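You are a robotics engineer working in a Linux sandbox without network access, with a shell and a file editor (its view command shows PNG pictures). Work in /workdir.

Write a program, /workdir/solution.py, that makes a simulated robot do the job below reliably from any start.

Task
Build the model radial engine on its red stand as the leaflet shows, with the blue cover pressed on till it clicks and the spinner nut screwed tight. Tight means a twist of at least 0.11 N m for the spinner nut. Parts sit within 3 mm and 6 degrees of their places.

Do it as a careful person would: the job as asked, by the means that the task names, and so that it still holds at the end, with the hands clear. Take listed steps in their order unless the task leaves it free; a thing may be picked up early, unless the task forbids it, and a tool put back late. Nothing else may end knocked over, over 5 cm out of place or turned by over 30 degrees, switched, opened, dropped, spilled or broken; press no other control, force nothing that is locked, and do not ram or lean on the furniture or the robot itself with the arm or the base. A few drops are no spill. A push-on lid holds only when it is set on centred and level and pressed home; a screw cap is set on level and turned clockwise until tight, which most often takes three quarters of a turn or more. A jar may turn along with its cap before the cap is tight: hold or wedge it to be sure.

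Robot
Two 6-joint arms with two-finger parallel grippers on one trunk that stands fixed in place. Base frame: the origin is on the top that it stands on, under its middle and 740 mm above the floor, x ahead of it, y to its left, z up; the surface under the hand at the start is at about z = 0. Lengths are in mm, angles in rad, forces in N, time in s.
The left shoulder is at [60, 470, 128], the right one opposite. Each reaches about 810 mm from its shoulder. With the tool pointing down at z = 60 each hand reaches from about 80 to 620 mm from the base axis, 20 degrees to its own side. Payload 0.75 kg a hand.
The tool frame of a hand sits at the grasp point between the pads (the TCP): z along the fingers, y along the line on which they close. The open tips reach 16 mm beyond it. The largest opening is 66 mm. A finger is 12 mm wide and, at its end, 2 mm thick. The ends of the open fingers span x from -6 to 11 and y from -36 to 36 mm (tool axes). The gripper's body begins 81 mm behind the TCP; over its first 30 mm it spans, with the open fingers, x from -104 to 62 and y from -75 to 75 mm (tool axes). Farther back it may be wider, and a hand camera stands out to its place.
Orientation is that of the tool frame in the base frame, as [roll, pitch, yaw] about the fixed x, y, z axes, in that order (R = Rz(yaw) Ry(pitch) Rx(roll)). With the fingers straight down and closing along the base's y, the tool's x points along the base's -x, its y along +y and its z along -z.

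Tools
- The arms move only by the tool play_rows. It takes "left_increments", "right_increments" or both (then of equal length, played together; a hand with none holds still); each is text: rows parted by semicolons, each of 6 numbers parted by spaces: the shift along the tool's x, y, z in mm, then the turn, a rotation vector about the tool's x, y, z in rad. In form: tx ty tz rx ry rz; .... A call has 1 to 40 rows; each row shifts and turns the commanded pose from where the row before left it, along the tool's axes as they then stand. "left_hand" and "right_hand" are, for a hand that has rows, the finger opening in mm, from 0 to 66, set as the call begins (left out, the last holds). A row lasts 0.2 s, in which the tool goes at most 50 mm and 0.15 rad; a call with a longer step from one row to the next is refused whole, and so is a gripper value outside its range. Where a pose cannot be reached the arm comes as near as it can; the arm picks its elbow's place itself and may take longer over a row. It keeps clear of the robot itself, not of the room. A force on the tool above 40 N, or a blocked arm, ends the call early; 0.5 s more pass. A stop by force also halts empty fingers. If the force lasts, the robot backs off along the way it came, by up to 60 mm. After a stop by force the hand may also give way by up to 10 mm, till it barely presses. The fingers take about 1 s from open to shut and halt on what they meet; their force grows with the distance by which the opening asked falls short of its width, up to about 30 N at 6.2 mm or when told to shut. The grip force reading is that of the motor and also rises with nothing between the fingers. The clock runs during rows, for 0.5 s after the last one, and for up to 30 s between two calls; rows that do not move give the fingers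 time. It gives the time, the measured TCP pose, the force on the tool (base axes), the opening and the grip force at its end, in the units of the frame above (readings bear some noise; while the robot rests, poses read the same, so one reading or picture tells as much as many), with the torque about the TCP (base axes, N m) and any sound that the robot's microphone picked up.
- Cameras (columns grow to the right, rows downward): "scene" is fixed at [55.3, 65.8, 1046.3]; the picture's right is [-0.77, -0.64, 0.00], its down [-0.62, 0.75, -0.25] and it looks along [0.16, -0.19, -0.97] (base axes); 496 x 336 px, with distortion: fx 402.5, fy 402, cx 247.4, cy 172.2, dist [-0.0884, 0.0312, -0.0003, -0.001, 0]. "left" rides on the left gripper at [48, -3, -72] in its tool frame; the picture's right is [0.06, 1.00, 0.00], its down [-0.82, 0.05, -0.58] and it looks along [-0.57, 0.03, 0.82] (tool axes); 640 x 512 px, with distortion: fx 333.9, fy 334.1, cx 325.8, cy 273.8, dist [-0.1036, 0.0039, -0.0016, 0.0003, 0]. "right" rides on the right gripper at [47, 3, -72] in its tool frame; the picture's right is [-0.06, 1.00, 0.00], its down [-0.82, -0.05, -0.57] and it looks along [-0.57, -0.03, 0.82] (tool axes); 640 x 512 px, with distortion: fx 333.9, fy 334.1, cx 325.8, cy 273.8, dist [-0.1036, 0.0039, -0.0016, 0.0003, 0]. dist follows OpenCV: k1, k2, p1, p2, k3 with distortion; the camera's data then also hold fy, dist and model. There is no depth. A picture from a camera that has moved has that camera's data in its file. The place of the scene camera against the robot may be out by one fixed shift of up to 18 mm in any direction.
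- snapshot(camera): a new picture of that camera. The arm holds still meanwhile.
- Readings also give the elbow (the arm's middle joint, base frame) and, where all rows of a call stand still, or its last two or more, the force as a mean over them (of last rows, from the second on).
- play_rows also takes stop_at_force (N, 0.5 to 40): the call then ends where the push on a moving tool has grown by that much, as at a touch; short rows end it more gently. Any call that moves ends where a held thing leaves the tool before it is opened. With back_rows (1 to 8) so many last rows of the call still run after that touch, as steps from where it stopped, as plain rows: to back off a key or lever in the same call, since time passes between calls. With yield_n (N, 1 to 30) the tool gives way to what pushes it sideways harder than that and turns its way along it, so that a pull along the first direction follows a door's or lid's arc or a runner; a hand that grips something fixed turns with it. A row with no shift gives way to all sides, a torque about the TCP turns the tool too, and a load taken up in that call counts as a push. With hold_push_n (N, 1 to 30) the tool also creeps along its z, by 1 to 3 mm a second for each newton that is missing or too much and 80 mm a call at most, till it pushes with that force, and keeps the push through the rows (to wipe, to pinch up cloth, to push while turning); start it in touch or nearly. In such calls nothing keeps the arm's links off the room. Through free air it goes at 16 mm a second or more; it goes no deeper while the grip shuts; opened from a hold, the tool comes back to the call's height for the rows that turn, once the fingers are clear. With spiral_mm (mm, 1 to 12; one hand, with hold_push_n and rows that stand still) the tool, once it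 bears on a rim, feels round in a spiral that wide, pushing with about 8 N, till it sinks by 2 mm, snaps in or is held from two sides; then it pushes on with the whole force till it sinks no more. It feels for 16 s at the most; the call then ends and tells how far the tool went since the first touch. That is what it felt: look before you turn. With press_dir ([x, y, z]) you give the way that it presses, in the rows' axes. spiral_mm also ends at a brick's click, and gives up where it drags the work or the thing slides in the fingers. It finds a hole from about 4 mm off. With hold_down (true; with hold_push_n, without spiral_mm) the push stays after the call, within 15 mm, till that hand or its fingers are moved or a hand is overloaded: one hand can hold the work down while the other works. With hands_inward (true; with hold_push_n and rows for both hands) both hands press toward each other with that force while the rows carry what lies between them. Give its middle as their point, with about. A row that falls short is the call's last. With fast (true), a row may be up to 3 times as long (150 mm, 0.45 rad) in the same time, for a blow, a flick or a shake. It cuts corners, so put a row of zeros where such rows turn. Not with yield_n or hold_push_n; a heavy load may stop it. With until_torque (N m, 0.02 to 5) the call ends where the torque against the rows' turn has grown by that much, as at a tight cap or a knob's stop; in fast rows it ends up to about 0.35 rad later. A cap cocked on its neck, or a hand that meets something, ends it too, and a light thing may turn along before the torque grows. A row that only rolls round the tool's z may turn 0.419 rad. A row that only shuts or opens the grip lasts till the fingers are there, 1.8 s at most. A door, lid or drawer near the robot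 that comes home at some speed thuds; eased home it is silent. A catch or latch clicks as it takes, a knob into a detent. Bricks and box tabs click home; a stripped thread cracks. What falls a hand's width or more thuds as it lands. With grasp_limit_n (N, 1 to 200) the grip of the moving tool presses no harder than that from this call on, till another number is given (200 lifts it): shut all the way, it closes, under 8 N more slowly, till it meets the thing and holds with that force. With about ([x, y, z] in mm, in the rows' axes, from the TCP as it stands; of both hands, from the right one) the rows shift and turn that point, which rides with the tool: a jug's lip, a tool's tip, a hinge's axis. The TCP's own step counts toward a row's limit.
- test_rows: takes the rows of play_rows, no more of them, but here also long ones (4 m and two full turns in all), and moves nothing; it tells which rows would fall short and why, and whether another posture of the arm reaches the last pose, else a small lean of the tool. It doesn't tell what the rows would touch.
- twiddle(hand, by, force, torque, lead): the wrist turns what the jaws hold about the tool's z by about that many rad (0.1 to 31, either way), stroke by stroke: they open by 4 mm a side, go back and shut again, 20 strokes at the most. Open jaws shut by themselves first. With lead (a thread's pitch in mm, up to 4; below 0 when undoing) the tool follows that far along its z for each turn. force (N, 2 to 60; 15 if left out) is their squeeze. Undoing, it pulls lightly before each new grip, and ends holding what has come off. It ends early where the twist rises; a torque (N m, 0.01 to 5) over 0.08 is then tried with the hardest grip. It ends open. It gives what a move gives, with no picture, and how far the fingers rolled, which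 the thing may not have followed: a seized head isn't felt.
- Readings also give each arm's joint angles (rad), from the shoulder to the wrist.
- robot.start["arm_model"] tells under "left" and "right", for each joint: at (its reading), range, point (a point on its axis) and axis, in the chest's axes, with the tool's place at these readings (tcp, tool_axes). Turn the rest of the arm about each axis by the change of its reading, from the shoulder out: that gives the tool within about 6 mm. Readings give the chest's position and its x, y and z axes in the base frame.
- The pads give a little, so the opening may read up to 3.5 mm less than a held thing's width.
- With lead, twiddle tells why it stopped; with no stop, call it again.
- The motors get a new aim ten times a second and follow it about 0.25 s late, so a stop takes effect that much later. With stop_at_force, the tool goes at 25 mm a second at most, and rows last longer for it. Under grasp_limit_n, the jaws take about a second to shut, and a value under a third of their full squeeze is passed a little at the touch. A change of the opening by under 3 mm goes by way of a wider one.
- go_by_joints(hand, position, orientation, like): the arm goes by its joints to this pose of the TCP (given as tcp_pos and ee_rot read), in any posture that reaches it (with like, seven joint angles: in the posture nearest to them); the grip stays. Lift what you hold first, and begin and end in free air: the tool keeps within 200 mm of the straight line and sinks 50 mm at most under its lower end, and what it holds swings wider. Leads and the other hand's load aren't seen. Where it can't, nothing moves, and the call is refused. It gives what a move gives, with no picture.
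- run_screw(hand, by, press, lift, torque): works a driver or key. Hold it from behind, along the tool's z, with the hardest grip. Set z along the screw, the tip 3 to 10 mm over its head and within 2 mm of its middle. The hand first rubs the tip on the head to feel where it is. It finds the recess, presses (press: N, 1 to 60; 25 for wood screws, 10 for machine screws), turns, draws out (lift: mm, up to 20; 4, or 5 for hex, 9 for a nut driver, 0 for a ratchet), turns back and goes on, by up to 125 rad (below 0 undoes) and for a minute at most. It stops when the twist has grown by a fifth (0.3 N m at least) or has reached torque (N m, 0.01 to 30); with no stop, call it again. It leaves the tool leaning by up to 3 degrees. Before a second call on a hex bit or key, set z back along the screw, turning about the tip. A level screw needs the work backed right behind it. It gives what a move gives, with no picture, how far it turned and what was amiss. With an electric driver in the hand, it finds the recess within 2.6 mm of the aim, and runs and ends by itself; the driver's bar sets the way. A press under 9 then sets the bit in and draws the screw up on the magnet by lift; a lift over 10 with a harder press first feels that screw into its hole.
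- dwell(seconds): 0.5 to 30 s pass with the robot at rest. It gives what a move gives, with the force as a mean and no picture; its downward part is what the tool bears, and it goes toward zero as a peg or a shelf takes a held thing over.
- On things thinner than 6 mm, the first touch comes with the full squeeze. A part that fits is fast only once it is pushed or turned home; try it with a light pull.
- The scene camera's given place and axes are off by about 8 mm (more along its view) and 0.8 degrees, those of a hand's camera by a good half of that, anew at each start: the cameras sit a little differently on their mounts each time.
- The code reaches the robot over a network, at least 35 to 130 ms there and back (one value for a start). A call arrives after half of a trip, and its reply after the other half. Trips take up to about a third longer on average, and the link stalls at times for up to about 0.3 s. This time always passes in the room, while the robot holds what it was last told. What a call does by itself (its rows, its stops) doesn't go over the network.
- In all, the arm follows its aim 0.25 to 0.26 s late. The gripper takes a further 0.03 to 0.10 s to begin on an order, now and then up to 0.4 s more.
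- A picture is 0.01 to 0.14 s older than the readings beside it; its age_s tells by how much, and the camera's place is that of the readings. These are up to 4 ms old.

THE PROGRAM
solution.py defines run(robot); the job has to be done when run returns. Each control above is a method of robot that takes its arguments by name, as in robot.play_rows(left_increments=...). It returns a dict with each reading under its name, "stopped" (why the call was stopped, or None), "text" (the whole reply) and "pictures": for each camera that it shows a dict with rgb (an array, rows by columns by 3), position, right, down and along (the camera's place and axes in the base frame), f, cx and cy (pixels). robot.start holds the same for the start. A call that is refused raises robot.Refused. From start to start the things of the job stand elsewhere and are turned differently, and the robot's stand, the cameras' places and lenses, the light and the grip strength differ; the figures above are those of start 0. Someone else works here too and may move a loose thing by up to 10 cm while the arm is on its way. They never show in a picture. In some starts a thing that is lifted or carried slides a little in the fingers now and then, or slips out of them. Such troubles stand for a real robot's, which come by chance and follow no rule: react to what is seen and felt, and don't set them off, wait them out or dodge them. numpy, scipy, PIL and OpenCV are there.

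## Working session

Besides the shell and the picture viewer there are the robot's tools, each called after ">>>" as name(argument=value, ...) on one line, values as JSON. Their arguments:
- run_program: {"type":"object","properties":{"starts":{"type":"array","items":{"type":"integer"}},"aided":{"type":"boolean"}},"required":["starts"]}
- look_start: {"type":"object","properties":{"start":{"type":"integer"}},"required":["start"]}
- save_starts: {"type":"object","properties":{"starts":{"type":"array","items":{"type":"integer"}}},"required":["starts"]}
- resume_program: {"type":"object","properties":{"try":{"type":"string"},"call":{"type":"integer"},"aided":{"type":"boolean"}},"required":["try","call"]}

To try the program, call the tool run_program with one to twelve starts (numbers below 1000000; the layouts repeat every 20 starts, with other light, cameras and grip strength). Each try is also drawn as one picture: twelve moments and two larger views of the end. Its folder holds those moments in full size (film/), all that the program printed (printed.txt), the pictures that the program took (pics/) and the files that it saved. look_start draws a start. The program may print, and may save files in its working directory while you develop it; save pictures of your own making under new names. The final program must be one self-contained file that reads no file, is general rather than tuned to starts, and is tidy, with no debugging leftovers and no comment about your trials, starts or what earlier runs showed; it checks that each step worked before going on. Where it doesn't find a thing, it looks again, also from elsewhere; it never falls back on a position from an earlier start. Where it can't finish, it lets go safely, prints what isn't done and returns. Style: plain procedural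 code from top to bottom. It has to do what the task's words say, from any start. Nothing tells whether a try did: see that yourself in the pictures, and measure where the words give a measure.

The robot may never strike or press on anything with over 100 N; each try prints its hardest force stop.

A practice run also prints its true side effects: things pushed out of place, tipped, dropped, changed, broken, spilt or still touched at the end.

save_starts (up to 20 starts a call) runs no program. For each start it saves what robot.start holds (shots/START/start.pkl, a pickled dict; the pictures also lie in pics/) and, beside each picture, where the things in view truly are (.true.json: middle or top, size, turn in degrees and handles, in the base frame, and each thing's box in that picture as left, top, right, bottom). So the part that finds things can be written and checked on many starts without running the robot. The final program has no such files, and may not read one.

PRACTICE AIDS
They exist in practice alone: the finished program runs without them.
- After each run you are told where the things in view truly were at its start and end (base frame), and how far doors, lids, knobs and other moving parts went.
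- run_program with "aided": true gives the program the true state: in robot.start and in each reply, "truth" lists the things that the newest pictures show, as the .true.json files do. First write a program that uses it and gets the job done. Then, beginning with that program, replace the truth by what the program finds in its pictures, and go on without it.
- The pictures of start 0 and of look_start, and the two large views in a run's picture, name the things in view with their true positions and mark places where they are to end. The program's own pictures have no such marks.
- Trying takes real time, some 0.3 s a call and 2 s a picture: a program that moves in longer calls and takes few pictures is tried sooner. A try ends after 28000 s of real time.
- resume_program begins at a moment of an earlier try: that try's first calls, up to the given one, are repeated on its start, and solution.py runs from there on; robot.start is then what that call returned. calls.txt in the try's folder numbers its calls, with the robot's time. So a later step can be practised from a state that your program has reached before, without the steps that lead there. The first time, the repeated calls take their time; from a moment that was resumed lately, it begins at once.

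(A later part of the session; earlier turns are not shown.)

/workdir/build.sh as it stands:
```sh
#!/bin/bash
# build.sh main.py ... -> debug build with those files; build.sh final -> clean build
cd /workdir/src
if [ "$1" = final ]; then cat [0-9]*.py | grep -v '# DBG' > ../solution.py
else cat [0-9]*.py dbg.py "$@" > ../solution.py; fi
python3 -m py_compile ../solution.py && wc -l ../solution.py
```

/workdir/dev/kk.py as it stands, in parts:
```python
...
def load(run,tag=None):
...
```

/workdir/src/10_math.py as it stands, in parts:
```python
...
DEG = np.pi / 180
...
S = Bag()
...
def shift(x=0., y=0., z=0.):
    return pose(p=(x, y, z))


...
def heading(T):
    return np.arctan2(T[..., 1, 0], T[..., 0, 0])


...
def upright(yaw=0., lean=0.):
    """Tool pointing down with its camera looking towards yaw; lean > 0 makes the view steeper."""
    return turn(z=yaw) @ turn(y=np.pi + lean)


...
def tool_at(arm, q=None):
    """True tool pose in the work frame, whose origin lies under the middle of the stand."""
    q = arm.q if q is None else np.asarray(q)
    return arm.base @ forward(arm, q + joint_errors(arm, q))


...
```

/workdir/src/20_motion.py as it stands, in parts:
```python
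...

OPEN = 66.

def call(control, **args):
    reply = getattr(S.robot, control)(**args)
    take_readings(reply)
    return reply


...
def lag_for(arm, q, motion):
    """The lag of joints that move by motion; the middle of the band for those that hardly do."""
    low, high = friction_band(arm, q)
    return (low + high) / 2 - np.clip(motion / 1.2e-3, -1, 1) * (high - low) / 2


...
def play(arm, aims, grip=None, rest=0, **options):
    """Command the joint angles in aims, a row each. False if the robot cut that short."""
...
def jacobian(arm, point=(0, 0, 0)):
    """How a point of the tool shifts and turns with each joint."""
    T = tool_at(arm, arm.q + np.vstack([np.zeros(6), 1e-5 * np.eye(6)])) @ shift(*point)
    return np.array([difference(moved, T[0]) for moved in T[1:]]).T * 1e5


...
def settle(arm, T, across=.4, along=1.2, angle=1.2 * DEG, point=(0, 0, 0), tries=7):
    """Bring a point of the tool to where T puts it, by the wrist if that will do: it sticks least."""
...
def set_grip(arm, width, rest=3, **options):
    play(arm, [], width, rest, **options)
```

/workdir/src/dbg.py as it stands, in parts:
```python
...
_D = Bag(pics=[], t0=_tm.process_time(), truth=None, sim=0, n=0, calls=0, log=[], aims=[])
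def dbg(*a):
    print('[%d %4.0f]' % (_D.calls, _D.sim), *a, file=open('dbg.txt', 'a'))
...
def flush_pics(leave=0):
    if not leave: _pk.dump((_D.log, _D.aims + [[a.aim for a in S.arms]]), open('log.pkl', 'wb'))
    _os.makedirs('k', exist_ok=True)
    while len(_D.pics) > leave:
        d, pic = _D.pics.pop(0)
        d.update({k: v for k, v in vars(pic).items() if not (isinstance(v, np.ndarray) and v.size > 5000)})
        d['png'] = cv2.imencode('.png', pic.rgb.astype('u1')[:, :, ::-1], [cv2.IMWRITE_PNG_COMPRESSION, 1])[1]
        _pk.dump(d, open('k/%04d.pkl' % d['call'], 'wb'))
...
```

```bash
cd /workdir; cat >> src/20_motion.py <<'E'


def bear_down(arm, force, point=(0, 0, 0), rest=2):
    """Press a point of the tool down with about this many newtons, by the shoulder; the other joints only stand firm."""
    torque = jacobian(arm, point)[2] * -force
    aim = arm.q - lag_for(arm, arm.q, np.array([0, .01, 0, 0, 0, 0]) * (force > 0)) + torque / STIFFNESS * [0, 1, 1, 1, 1, 0]
    return play(arm, np.linspace(arm.aim, aim, 3)[1:], rest=rest)
E
sed -i 's/^OPEN = 66.$/OPEN = 66.\nSTIFFNESS = np.array([43, 265, 227, 10, 37, 10]) * 1e3  # N mm a radian/' src/20_motion.py
cat > dev/x3.py <<'E'

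def tt():
    return ' '.join('%s z%d y%d' % (t['name'][:4], t['centre'][2], t['yaw']) + (' %d %d' % tuple(t['centre'][:2]) if t['name'][:4] == 'cran' else '') for t in _D.truth or [] if t['name'][:4] in ('spin', 'wood', 'cran', 'hub '))
def say(arm, tag=''):
    r = _D.last
    dbg(tag, 'q6 %.3f' % arm.q[5], tool_at(arm)[:3, 3], 'w', arm.width, arm.squeeze, 'Fz', r['right_force'][2], 'Tz', r['right_ft_torque'][2], 'lag %.1f %.1f' % tuple(((arm.q - arm.aim) * 1e3)[[1, 5]]), tt())
def spin(arm, by, step=.4, loud=True, **o):
    n = int(abs(by) / step) + 1
    reply = call('play_rows', right_increments='; '.join(['0 0 0 0 0 %.5f' % (by / n)] * n + ['0 0 0 0 0 0'] * (1 if o else 2)), **o)
    arm.aim = arm.aim + [0, 0, 0, 0, 0, by]
    if loud: say(arm)
    return not reply['stopped']
def run(robot):
    S.robot, S.arms, S.clicks, S.settles = robot, [], 0, []
    log, aims = _pk.load(open('/workdir/runs/007_start16/log.pkl', 'rb'))
    k = _pk.load(open('/workdir/runs/007_start16/k/0372.pkl', 'rb'))
    R = Bag(name='right', side=-1, shoulder=np.array([60., -470, 128.]), drift=np.zeros(6), band=np.zeros((2, 6)), sightings=[], grip=0, load=None)
    R.zero, R.flex, R.stand, R.mount = np.array([1.6, -.03, .01, -4.86, -.26, -1.81]) * DEG, .015, k['stand'], k['mount']
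    R.base = shift(*-R.stand)
    S.arms.append(R); R.aim = aims[372][1]; R.q = k['q']
    try:
        spin(R, 2.7 - R.aim[5]); turned = 1.75; tight = False
        for stroke in range(9):
            bear_down(R, 0, rest=1); set_grip(R, 36, 2); spin(R, -2.7 - R.aim[5], loud=False)
            T = shift(-.5, .5, 147.5 - turned / 6.28) @ upright(heading(tool_at(R)) + np.pi); settle(R, T, .7, 1, tries=3)
            set_grip(R, 0, 4, grasp_limit_n=6 if turned < 30 else 200); say(R, 'shut')
            if turned < 30: spin(R, 5.4); turned += 5.4; continue
            bear_down(R, 8); say(R, 'pressed')
            while R.aim[5] < 2.6 and not tight:
                lag = spin(R, .3 if turned < 36.5 else .08) and R.aim[5] - R.q[5]; turned += .3 if turned < 36.5 else .08
                tight = lag > .014
            if tight: break
        for i in range(25):
            spin(R, .012)
        call('dwell', seconds=2); say(R)
    finally:
        flush_pics()
E
./build.sh ../dev/x3.py
```

```text
1216 ../solution.py
```

>>> resume_program(try="007_start16", call=372, aided=true)

```text
start 16: the program ran to its end; ended at 700 s after 117 calls; force stops 0; side effects: re prop is still touched; re nut is still touched; picture: runs/012_start16/film.png
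truly, at the start (base frame, mm): exhaust ring middle [401.0, -246.0, 23.0], turned -90.0 degrees; finned cylinder middle [386.0, 264.0, 14.0], turned -34.0 degrees; finned cylinder middle [405.0, 126.0, 27.0], turned -145.0 degrees; finned cylinder middle [242.0, 194.0, 25.0], turned -2.0 degrees; finned cylinder middle [155.0, 127.0, 12.0], turned 33.0 degrees; finned cylinder middle [240.0, 259.0, 14.0], turned 27.0 degrees; finned cylinder middle [472.0, 258.0, 14.0], turned -20.0 degrees; finned cylinder middle [159.0, 7.0, 14.0], turned 107.0 degrees; ignition ring middle [289.0, -282.0, 23.0], turned -90.0 degrees; gear housing middle [155.0, -206.0, 9.0], turned 68.0 degrees; wooden propeller middle [231.0, -2.0, 24.0], turned -90.0 degrees; hub spacer middle [223.0, -178.0, 22.0], turned -90.0 degrees; blue cover middle [293.0, -186.0, 28.0], turned -90.0 degrees; spinner nut middle [223.0, -234.0, 30.0], turned -90.0 degrees; crankcase middle [373.0, -50.0, 73.0], turned -90.0 degrees; engine project board middle [335.0, -50.0, 13.0], turned -90.0 degrees
truly, at the end (base frame, mm): exhaust ring middle [372.0, -52.0, 38.0], turned -101.0 degrees; finned cylinder middle [386.0, 264.0, 14.0], turned -34.0 degrees; finned cylinder middle [424.0, 31.0, 38.0], turned 64.0 degrees; finned cylinder middle [360.0, 0.0, 59.0], turned 103.0 degrees; finned cylinder middle [155.0, 127.0, 12.0], turned 33.0 degrees; finned cylinder middle [240.0, 259.0, 14.0], turned 27.0 degrees; finned cylinder middle [472.0, 258.0, 14.0], turned -20.0 degrees; finned cylinder middle [159.0, 7.0, 14.0], turned 107.0 degrees; ignition ring middle [372.0, -52.0, 78.0], turned -90.0 degrees; gear housing middle [371.0, -52.0, 96.0], turned 79.0 degrees; wooden propeller middle [372.0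, -52.0, 113.0], turned -120.0 degrees; hub spacer middle [372.0, -52.0, 123.0], turned -109.0 degrees; blue cover middle [372.0, -52.0, 77.0], turned -90.0 degrees; spinner nut middle [372.0, -52.0, 139.0], turned -97.0 degrees; crankcase middle [372.0, -52.0, 73.0], turned -90.0 degrees; engine project board middle [334.0, -51.0, 13.0], turned -90.0 degrees
```

```bash
cd /workdir; ls src dev; wc -l src/*; cat runs/012_start16/dbg.txt
```

```text
dev:
base0.py
cal4.py
data.py
dims.py
fitkin.py
geo.py
h.py
kin.py
kin12.pkl
kin3.pkl
kk.py
models.pkl
mont.py
pics4.pkl
poses.pkl
recal.py
resid.py
sight.pkl
testfind.py
truthfit.py
x1.py
x2.py
x3.py
x4.py
xc.py
zoom.py

src:
10_math.py
15_shapes.py
20_motion.py
25_world.py
30_camera.py
40_fit.py
50_find.py
80_start.py
dbg.py
  152 src/10_math.py
  180 src/15_shapes.py
  182 src/20_motion.py
   84 src/25_world.py
  293 src/30_camera.py
   95 src/40_fit.py
  126 src/50_find.py
   26 src/80_start.py
   41 src/dbg.py
 1179 total
[1  522]  q6 2.696 [ -0.1    1.97 149.48] w 24.8 24.1 Fz 1.2 Tz 0.09 lag 8.7 -3.9 wood z113 y-90 hub  z123 y-83 spin z145 y-180 cran z73 y-90 373 -51
[7  532] unsettled [ 0.85 -0.26  1.38] [-0.27  0.53  0.13]
[8  534] shut q6 -2.693 [ -1.04   0.36 143.99] w 25.7 6.6 Fz 8.3 Tz 0.0 lag 21.7 4.3 wood z113 y-90 hub  z123 y-83 spin z145 y-179 cran z73 y-90 373 -51
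[9  538]  q6 2.699 [ -0.75   0.25 144.35] w 25.4 5.6 Fz -1.6 Tz 0.04 lag 21.9 -3.3 wood z113 y-90 hub  z123 y-83 spin z144 y-116 cran z73 y-90 373 -51
[15  547] unsettled [1.26 0.39 1.72] [-0.51  0.26  0.15]
[16  550] shut q6 -2.697 [ -1.85  -0.2  144.96] w 25.7 6.4 Fz -0.5 Tz 0.01 lag 37.8 5.5 wood z113 y-90 hub  z123 y-83 spin z144 y-116 cran z73 y-90 373 -51
[17  553]  q6 2.696 [ -0.5    1.03 146.45] w 25.4 5.8 Fz 0.5 Tz 0.01 lag 37.4 -2.4 wood z113 y-90 hub  z123 y-83 spin z143 y-58 cran z73 y-90 373 -51
[23  563] unsettled [ 0.6  -0.83  1.49] [-0.63  0.25 -0.24]
[24  565] shut q6 -2.696 [ -1.06  -0.18 144.66] w 25.7 6.9 Fz 0.4 Tz 0.09 lag 38.0 3.4 wood z113 y-90 hub  z123 y-83 spin z143 y-58 cran z73 y-90 373 -51
[25  569]  q6 2.697 [ -0.57  -0.39 145.14] w 25.4 6.1 Fz 1.1 Tz 0.07 lag 37.3 -3.7 wood z113 y-90 hub  z123 y-83 spin z143 y2 cran z73 y-90 373 -51
[30  578] shut q6 -2.690 [ -0.38   0.22 144.74] w 25.7 6.5 Fz 4.4 Tz 0.04 lag 21.5 2.7 wood z113 y-90 hub  z123 y-83 spin z143 y2 cran z73 y-90 373 -51
[31  582]  q6 2.710 [ -0.4    0.93 144.65] w 25.4 6.3 Fz 7.4 Tz 0.12 lag 21.0 2.5 wood z113 y-90 hub  z123 y-83 spin z142 y60 cran z73 y-90 373 -51
[35  590] shut q6 -2.692 [ -0.66   0.03 144.21] w 25.7 7.0 Fz 0.2 Tz 0.05 lag 19.2 7.8 wood z113 y-90 hub  z123 y-83 spin z142 y60 cran z73 y-90 373 -51
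[36  594]  q6 2.703 [ -0.57   0.03 143.6 ] w 25.7 6.1 Fz 0.6 Tz 0.06 lag 19.7 3.0 wood z113 y-90 hub  z123 y-83 spin z141 y114 cran z73 y-90 373 -51
[41  603] shut q6 -2.684 [ -0.35   0.16 142.59] w 25.7 4.7 Fz 0.3 Tz 0.01 lag 19.4 0.9 wood z113 y-90 hub  z123 y-83 spin z141 y115 cran z73 y-90 373 -51
[42  607]  q6 2.716 [ -0.76   0.24 141.76] w 25.9 4.9 Fz 1.0 Tz 0.07 lag 19.0 1.5 wood z113 y-90 hub  z123 y-83 spin z140 y168 cran z73 y-90 373 -51
[48  617] shut q6 -2.681 [ -0.72   0.28 141.68] w 24.8 24.0 Fz 4.6 Tz 0.03 lag 36.4 3.3 wood z113 y-90 hub  z123 y-83 spin z140 y168 cran z73 y-90 373 -51
[49  618] pressed q6 -2.681 [ -1.41  -0.34 135.88] w 24.8 24.2 Fz 16.6 Tz 0.03 lag -16.1 2.9 wood z113 y-90 hub  z123 y-83 spin z140 y169 cran z73 y-90 373 -51
[50  620]  q6 -2.382 [ -1.61  -0.14 135.67] w 24.8 23.9 Fz 1.1 Tz 0.03 lag -13.8 2.0 wood z113 y-90 hub  z123 y-83 spin z140 y152 cran z73 y-90 373 -51
[51  621]  q6 -2.081 [ -1.62   0.17 135.58] w 24.8 23.8 Fz 0.5 Tz 0.03 lag -14.2 3.0 wood z113 y-90 hub  z123 y-83 spin z140 y135 cran z73 y-90 373 -51
[52  622]  q6 -1.783 [ -1.82   0.48 135.7 ] w 24.8 24.0 Fz 6.2 Tz 0.08 lag -14.8 0.5 wood z113 y-90 hub  z123 y-83 spin z140 y118 cran z73 y-90 373 -51
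[53  623]  q6 -1.486 [ -1.63   0.78 135.56] w 24.8 24.8 Fz 0.2 Tz 0.05 lag -10.2 -2.6 wood z113 y-90 hub  z123 y-83 spin z140 y101 cran z73 y-90 373 -51
[54  624]  q6 -1.185 [ -1.43   0.98 135.46] w 24.8 23.9 Fz 11.4 Tz 0.12 lag -8.9 -1.2 wood z113 y-90 hub  z123 y-83 spin z140 y83 cran z73 y-90 373 -51
[55  626]  q6 -0.885 [ -0.84   1.2  135.38] w 24.8 24.4 Fz 6.8 Tz 0.07 lag -7.8 -1.5 wood z113 y-90 hub  z123 y-83 spin z140 y66 cran z73 y-90 373 -51
[56  627]  q6 -0.583 [ -0.44   1.1  135.28] w 24.8 24.4 Fz 4.8 Tz 0.11 lag -7.1 0.9 wood z113 y-90 hub  z123 y-83 spin z140 y49 cran z73 y-90 373 -51
[57  628]  q6 -0.281 [ -0.24   0.9  135.11] w 24.8 23.8 Fz 2.8 Tz 0.02 lag -7.9 2.3 wood z113 y-90 hub  z123 y-83 spin z140 y31 cran z73 y-90 373 -51
[58  629]  q6 -0.205 [ -0.14   0.79 135.08] w 24.8 24.3 Fz 1.2 Tz 0.02 lag -7.9 -1.5 wood z113 y-90 hub  z123 y-83 spin z140 y27 cran z73 y-90 373 -51
[59  630]  q6 -0.121 [ -0.15   0.79 134.96] w 24.8 23.8 Fz 1.7 Tz 0.04 lag -6.7 2.4 wood z113 y-90 hub  z123 y-83 spin z140 y22 cran z73 y-90 373 -51
[60  632]  q6 -0.043 [ -0.05   0.69 134.97] w 24.8 24.6 Fz 10.8 Tz 0.08 lag -7.4 0.4 wood z113 y-90 hub  z123 y-83 spin z140 y17 cran z73 y-90 372 -51
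[61  633]  q6 0.041 [ -0.04   0.7  134.89] w 24.8 24.7 Fz 14.5 Tz 0.12 lag -5.4 4.5 wood z113 y-90 hub  z123 y-83 spin z140 y13 cran z73 y-90 372 -51
[62  634]  q6 0.114 [  0.06   0.59 134.88] w 24.8 24.2 Fz 10.9 Tz 0.08 lag -5.7 -1.8 wood z113 y-90 hub  z123 y-83 spin z140 y8 cran z73 y-90 372 -51
[63  635]  q6 0.198 [  0.06   0.49 134.77] w 24.8 23.4 Fz 13.6 Tz 0.08 lag -7.0 1.7 wood z113 y-90 hub  z123 y-83 spin z140 y4 cran z73 y-90 372 -51
[64  636]  q6 0.278 [  0.06   0.39 134.7 ] w 24.8 24.2 Fz 12.4 Tz 0.13 lag -7.4 1.3 wood z113 y-90 hub  z123 y-83 spin z140 y-1 cran z73 y-90 372 -51
[65  637]  q6 0.358 [ -0.13   0.29 134.8 ] w 24.8 23.9 Fz 10.7 Tz 0.07 lag -8.5 1.7 wood z113 y-90 hub  z123 y-83 spin z140 y-5 cran z73 y-90 372 -51
[66  638]  q6 0.438 [ -0.13   0.18 134.78] w 24.8 23.9 Fz 5.2 Tz -0.01 lag -7.4 1.5 wood z113 y-90 hub  z123 y-83 spin z140 y-10 cran z73 y-90 372 -51
[67  640]  q6 0.517 [ -0.03   0.19 134.69] w 24.8 23.9 Fz 12.2 Tz 0.06 lag -7.6 0.5 wood z113 y-90 hub  z123 y-83 spin z140 y-15 cran z73 y-90 372 -51
[68  641]  q6 0.595 [ -0.04   0.08 134.67] w 24.8 24.5 Fz 6.6 Tz 0.03 lag -8.3 -1.0 wood z113 y-90 hub  z123 y-83 spin z140 y-19 cran z73 y-90 372 -51
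[69  642]  q6 0.676 [ -0.03  -0.02 134.69] w 24.8 24.4 Fz 6.6 Tz 0.02 lag -7.4 -0.6 wood z113 y-90 hub  z123 y-83 spin z140 y-24 cran z73 y-90 372 -51
[70  643]  q6 0.756 [ -0.03  -0.12 134.69] w 24.8 24.0 Fz 8.8 Tz 0.04 lag -7.8 -0.7 wood z113 y-90 hub  z123 y-83 spin z139 y-28 cran z73 y-90 372 -51
[71  644]  q6 0.835 [ -0.03  -0.12 134.68] w 24.8 23.8 Fz 6.0 Tz 0.12 lag -6.4 -0.8 wood z113 y-90 hub  z123 y-83 spin z139 y-33 cran z73 y-90 372 -51
[72  646]  q6 0.913 [ -0.03  -0.22 134.58] w 24.8 24.3 Fz 7.0 Tz 0.08 lag -7.3 -2.9 wood z113 y-90 hub  z123 y-83 spin z139 y-37 cran z73 y-90 372 -51
[73  647]  q6 0.997 [ -0.03  -0.33 134.67] w 24.8 23.6 Fz 6.9 Tz 0.05 lag -6.5 0.8 wood z113 y-90 hub  z123 y-83 spin z139 y-42 cran z73 y-90 372 -51
[74  648]  q6 1.076 [ -0.02  -0.42 134.68] w 24.8 24.4 Fz 7.5 Tz 0.03 lag -6.3 -0.1 wood z113 y-90 hub  z123 y-83 spin z139 y-47 cran z73 y-90 372 -51
[75  649]  q6 1.153 [ -0.03  -0.43 134.67] w 24.8 24.1 Fz 5.1 Tz 0.0 lag -6.0 -3.6 wood z113 y-90 hub  z123 y-83 spin z139 y-51 cran z73 y-90 372 -51
[76  650]  q6 1.242 [ -0.12  -0.53 134.66] w 24.8 23.9 Fz 8.9 Tz 0.06 lag -5.8 5.3 wood z113 y-90 hub  z123 y-83 spin z139 y-56 cran z73 y-90 372 -51
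[77  651]  q6 1.313 [ -0.12  -0.63 134.58] w 24.8 23.7 Fz 7.8 Tz 0.0 lag -6.4 -3.7 wood z113 y-90 hub  z123 y-83 spin z139 y-60 cran z73 y-90 372 -51
[78  652]  q6 1.399 [ -0.11  -0.73 134.59] w 24.8 24.1 Fz 8.0 Tz 0.04 lag -6.0 2.3 wood z113 y-90 hub  z123 y-83 spin z139 y-65 cran z73 y-90 372 -51
[79  654]  q6 1.475 [ -0.21  -0.73 134.6 ] w 24.8 23.6 Fz 6.6 Tz 0.04 lag -6.4 -1.7 wood z113 y-90 hub  z123 y-83 spin z139 y-69 cran z73 y-90 372 -51
[80  655]  q6 1.553 [ -0.21  -0.83 134.59] w 24.8 23.0 Fz 5.7 Tz 0.11 lag -5.4 -3.1 wood z113 y-90 hub  z123 y-83 spin z139 y-74 cran z73 y-90 372 -51
[81  656]  q6 1.633 [ -0.41  -1.04 134.28] w 24.8 24.2 Fz 0.8 Tz 0.1 lag -7.2 -3.8 wood z113 y-91 hub  z123 y-84 spin z139 y-78 cran z73 y-90 372 -51
[82  657]  q6 1.712 [ -0.5   -1.04 134.28] w 24.8 24.2 Fz 1.5 Tz 0.1 lag -6.0 -4.5 wood z113 y-94 hub  z123 y-87 spin z139 y-83 cran z73 y-90 372 -51
[83  658]  q6 1.789 [ -0.61  -0.94 133.98] w 25.1 24.0 Fz 15.9 Tz 0.21 lag -5.1 -7.4 wood z113 y-96 hub  z123 y-89 spin z139 y-86 cran z73 y-90 372 -51
[84  660]  q6 1.868 [ -0.71  -0.84 133.86] w 25.1 24.0 Fz 15.3 Tz 0.25 lag -5.5 -7.9 wood z113 y-99 hub  z123 y-92 spin z139 y-89 cran z73 y-90 372 -51
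[85  661]  q6 1.949 [ -0.81  -0.43 133.88] w 25.1 23.6 Fz 0.5 Tz 0.24 lag -4.0 -7.7 wood z113 y-102 hub  z123 y-95 spin z139 y-92 cran z73 y-90 372 -51
[86  662]  q6 2.024 [ -0.81  -0.33 133.86] w 25.1 24.3 Fz 13.6 Tz 0.31 lag -2.3 -11.8 wood z113 y-105 hub  z123 y-99 spin z139 y-96 cran z73 y-90 372 -51
[87  663]  q6 2.106 [ -1.21   0.08 133.78] w 25.1 23.7 Fz 11.9 Tz 0.24 lag -5.6 -9.9 wood z113 y-106 hub  z123 y-100 spin z139 y-97 cran z73 y-90 372 -51
[88  664]  q6 2.187 [ -1.43   0.68 133.66] w 25.1 23.7 Fz 4.3 Tz 0.22 lag -5.1 -9.5 wood z113 y-107 hub  z123 y-100 spin z139 y-97 cran z73 y-90 372 -51
[89  665]  q6 2.274 [ -1.22   0.69 133.68] w 24.8 24.2 Fz 5.2 Tz 0.13 lag -5.2 -2.2 wood z113 y-108 hub  z123 y-100 spin z139 y-97 cran z73 y-90 372 -51
[90  667]  q6 2.346 [ -1.12   0.69 133.69] w 24.8 24.1 Fz 4.0 Tz 0.21 lag -5.1 -10.1 wood z113 y-108 hub  z123 y-101 spin z139 y-97 cran z73 y-90 372 -51
[91  668]  q6 2.422 [ -1.13   0.78 133.67] w 24.6 23.9 Fz 5.9 Tz 0.22 lag -5.1 -14.5 wood z113 y-109 hub  z123 y-101 spin z139 y-97 cran z73 y-90 372 -52
[92  669]  q6 2.432 [ -1.14   0.78 133.64] w 24.6 24.3 Fz 13.8 Tz 0.25 lag -4.6 -16.2 wood z113 y-109 hub  z123 y-101 spin z139 y-97 cran z73 y-90 372 -52
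[93  670]  q6 2.446 [ -1.13   0.78 133.65] w 24.6 23.8 Fz 8.6 Tz 0.26 lag -3.5 -13.9 wood z113 y-109 hub  z123 y-101 spin z139 y-97 cran z73 y-90 372 -52
[94  671]  q6 2.460 [ -1.14   0.88 133.65] w 24.6 24.3 Fz 13.7 Tz 0.25 lag -4.1 -11.9 wood z113 y-110 hub  z123 y-102 spin z139 y-97 cran z73 y-90 372 -52
[95  672]  q6 2.473 [ -1.14   0.98 133.65] w 24.6 23.7 Fz 12.7 Tz 0.23 lag -3.8 -11.5 wood z113 y-110 hub  z123 y-102 spin z139 y-97 cran z73 y-90 372 -52
[96  674]  q6 2.485 [ -1.14   1.09 133.56] w 24.6 24.4 Fz 12.4 Tz 0.25 lag -3.5 -11.1 wood z113 y-110 hub  z123 y-102 spin z139 y-97 cran z73 y-90 372 -52
[97  675]  q6 2.501 [ -1.14   0.98 133.64] w 24.6 24.0 Fz 0.7 Tz 0.16 lag -3.1 -7.6 wood z113 y-110 hub  z123 y-102 spin z139 y-97 cran z73 y-90 372 -52
[98  676]  q6 2.512 [ -1.14   1.09 133.56] w 24.6 24.2 Fz 17.5 Tz 0.2 lag -4.0 -8.3 wood z113 y-111 hub  z123 y-102 spin z139 y-97 cran z73 y-90 372 -52
[99  677]  q6 2.522 [ -1.14   1.09 133.56] w 24.6 24.1 Fz 2.8 Tz 0.16 lag -4.6 -10.4 wood z113 y-111 hub  z123 y-103 spin z139 y-97 cran z73 y-90 372 -52
[100  678]  q6 2.540 [ -1.14   0.99 133.56] w 24.6 24.3 Fz 4.8 Tz 0.15 lag -4.2 -4.3 wood z113 y-112 hub  z123 y-103 spin z139 y-97 cran z73 y-90 372 -52
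[101  679]  q6 2.551 [ -1.13   1.1  133.59] w 24.6 23.9 Fz 17.5 Tz 0.16 lag -5.5 -5.7 wood z113 y-112 hub  z123 y-104 spin z139 y-97 cran z73 y-90 372 -52
[102  681]  q6 2.557 [ -1.14   0.99 133.56] w 24.6 24.4 Fz 3.3 Tz 0.14 lag -5.3 -11.5 wood z113 y-113 hub  z123 y-104 spin z139 y-97 cran z73 y-90 372 -52
[103  682]  q6 2.582 [ -1.03   0.79 133.58] w 24.8 24.0 Fz 4.7 Tz 0.11 lag -5.8 1.6 wood z113 y-114 hub  z123 y-104 spin z139 y-97 cran z73 y-90 372 -52
[104  683]  q6 2.585 [ -1.03   0.79 133.58] w 24.8 23.9 Fz 8.4 Tz 0.13 lag -6.0 -7.5 wood z113 y-115 hub  z123 y-105 spin z139 y-97 cran z73 y-90 372 -52
[105  684]  q6 2.601 [ -1.03   0.58 133.55] w 24.8 23.9 Fz -0.1 Tz 0.06 lag -1.9 -3.6 wood z113 y-115 hub  z123 y-105 spin z139 y-97 cran z73 y-90 372 -52
[106  685]  q6 2.613 [ -1.03   0.58 133.57] w 24.8 24.1 Fz 8.1 Tz 0.19 lag -1.1 -3.1 wood z113 y-116 hub  z123 y-106 spin z139 y-97 cran z73 y-90 372 -52
[107  686]  q6 2.620 [ -1.03   0.58 133.57] w 24.8 23.6 Fz 12.9 Tz 0.18 lag -1.6 -8.2 wood z113 y-116 hub  z123 y-106 spin z139 y-97 cran z73 y-90 372 -52
[108  688]  q6 2.634 [ -1.03   0.58 133.57] w 24.8 24.1 Fz 11.8 Tz 0.21 lag -2.5 -6.3 wood z113 y-117 hub  z123 y-106 spin z139 y-97 cran z73 y-90 372 -52
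[109  689]  q6 2.643 [ -1.02   0.59 133.58] w 24.8 24.3 Fz 12.1 Tz 0.18 lag -1.4 -9.8 wood z113 y-117 hub  z123 y-107 spin z139 y-97 cran z73 y-90 372 -52
[110  690]  q6 2.657 [ -0.93   0.69 133.57] w 24.8 24.0 Fz 12.7 Tz 0.22 lag -2.5 -7.2 wood z113 y-118 hub  z123 y-107 spin z139 y-97 cran z73 y-90 372 -52
[111  691]  q6 2.667 [ -1.03   0.69 133.57] w 24.8 23.7 Fz 11.3 Tz 0.21 lag -3.5 -9.2 wood z113 y-118 hub  z123 y-107 spin z139 y-97 cran z73 y-90 372 -52
[112  692]  q6 2.680 [ -0.94   0.68 133.54] w 24.8 24.3 Fz 13.7 Tz 0.23 lag -2.4 -7.8 wood z113 y-118 hub  z123 y-108 spin z139 y-97 cran z73 y-90 372 -52
[113  694]  q6 2.687 [ -0.92   0.69 133.59] w 24.8 24.1 Fz 11.1 Tz 0.25 lag -1.9 -13.6 wood z113 y-119 hub  z123 y-108 spin z139 y-97 cran z73 y-90 372 -52
[114  695]  q6 2.700 [ -0.93   0.79 133.48] w 24.8 23.7 Fz 13.5 Tz 0.3 lag -3.3 -11.9 wood z113 y-119 hub  z123 y-108 spin z139 y-97 cran z73 y-90 372 -52
[115  696]  q6 2.709 [ -0.93   0.89 133.48] w 24.8 23.4 Fz 13.8 Tz 0.34 lag -3.5 -14.9 wood z113 y-119 hub  z123 y-108 spin z139 y-97 cran z73 y-90 372 -52
[116  697]  q6 2.719 [ -0.94   0.88 133.45] w 24.8 23.8 Fz 13.0 Tz 0.29 lag -3.4 -17.6 wood z113 y-120 hub  z123 y-109 spin z139 y-97 cran z73 y-90 372 -52
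[117  700]  q6 2.719 [ -0.94   0.88 133.55] w 24.8 23.8 Fz 11.1 Tz 0.3 lag -3.4 -17.6 wood z113 y-120 hub  z123 y-109 spin z139 y-97 cran z73 y-90 372 -52
```

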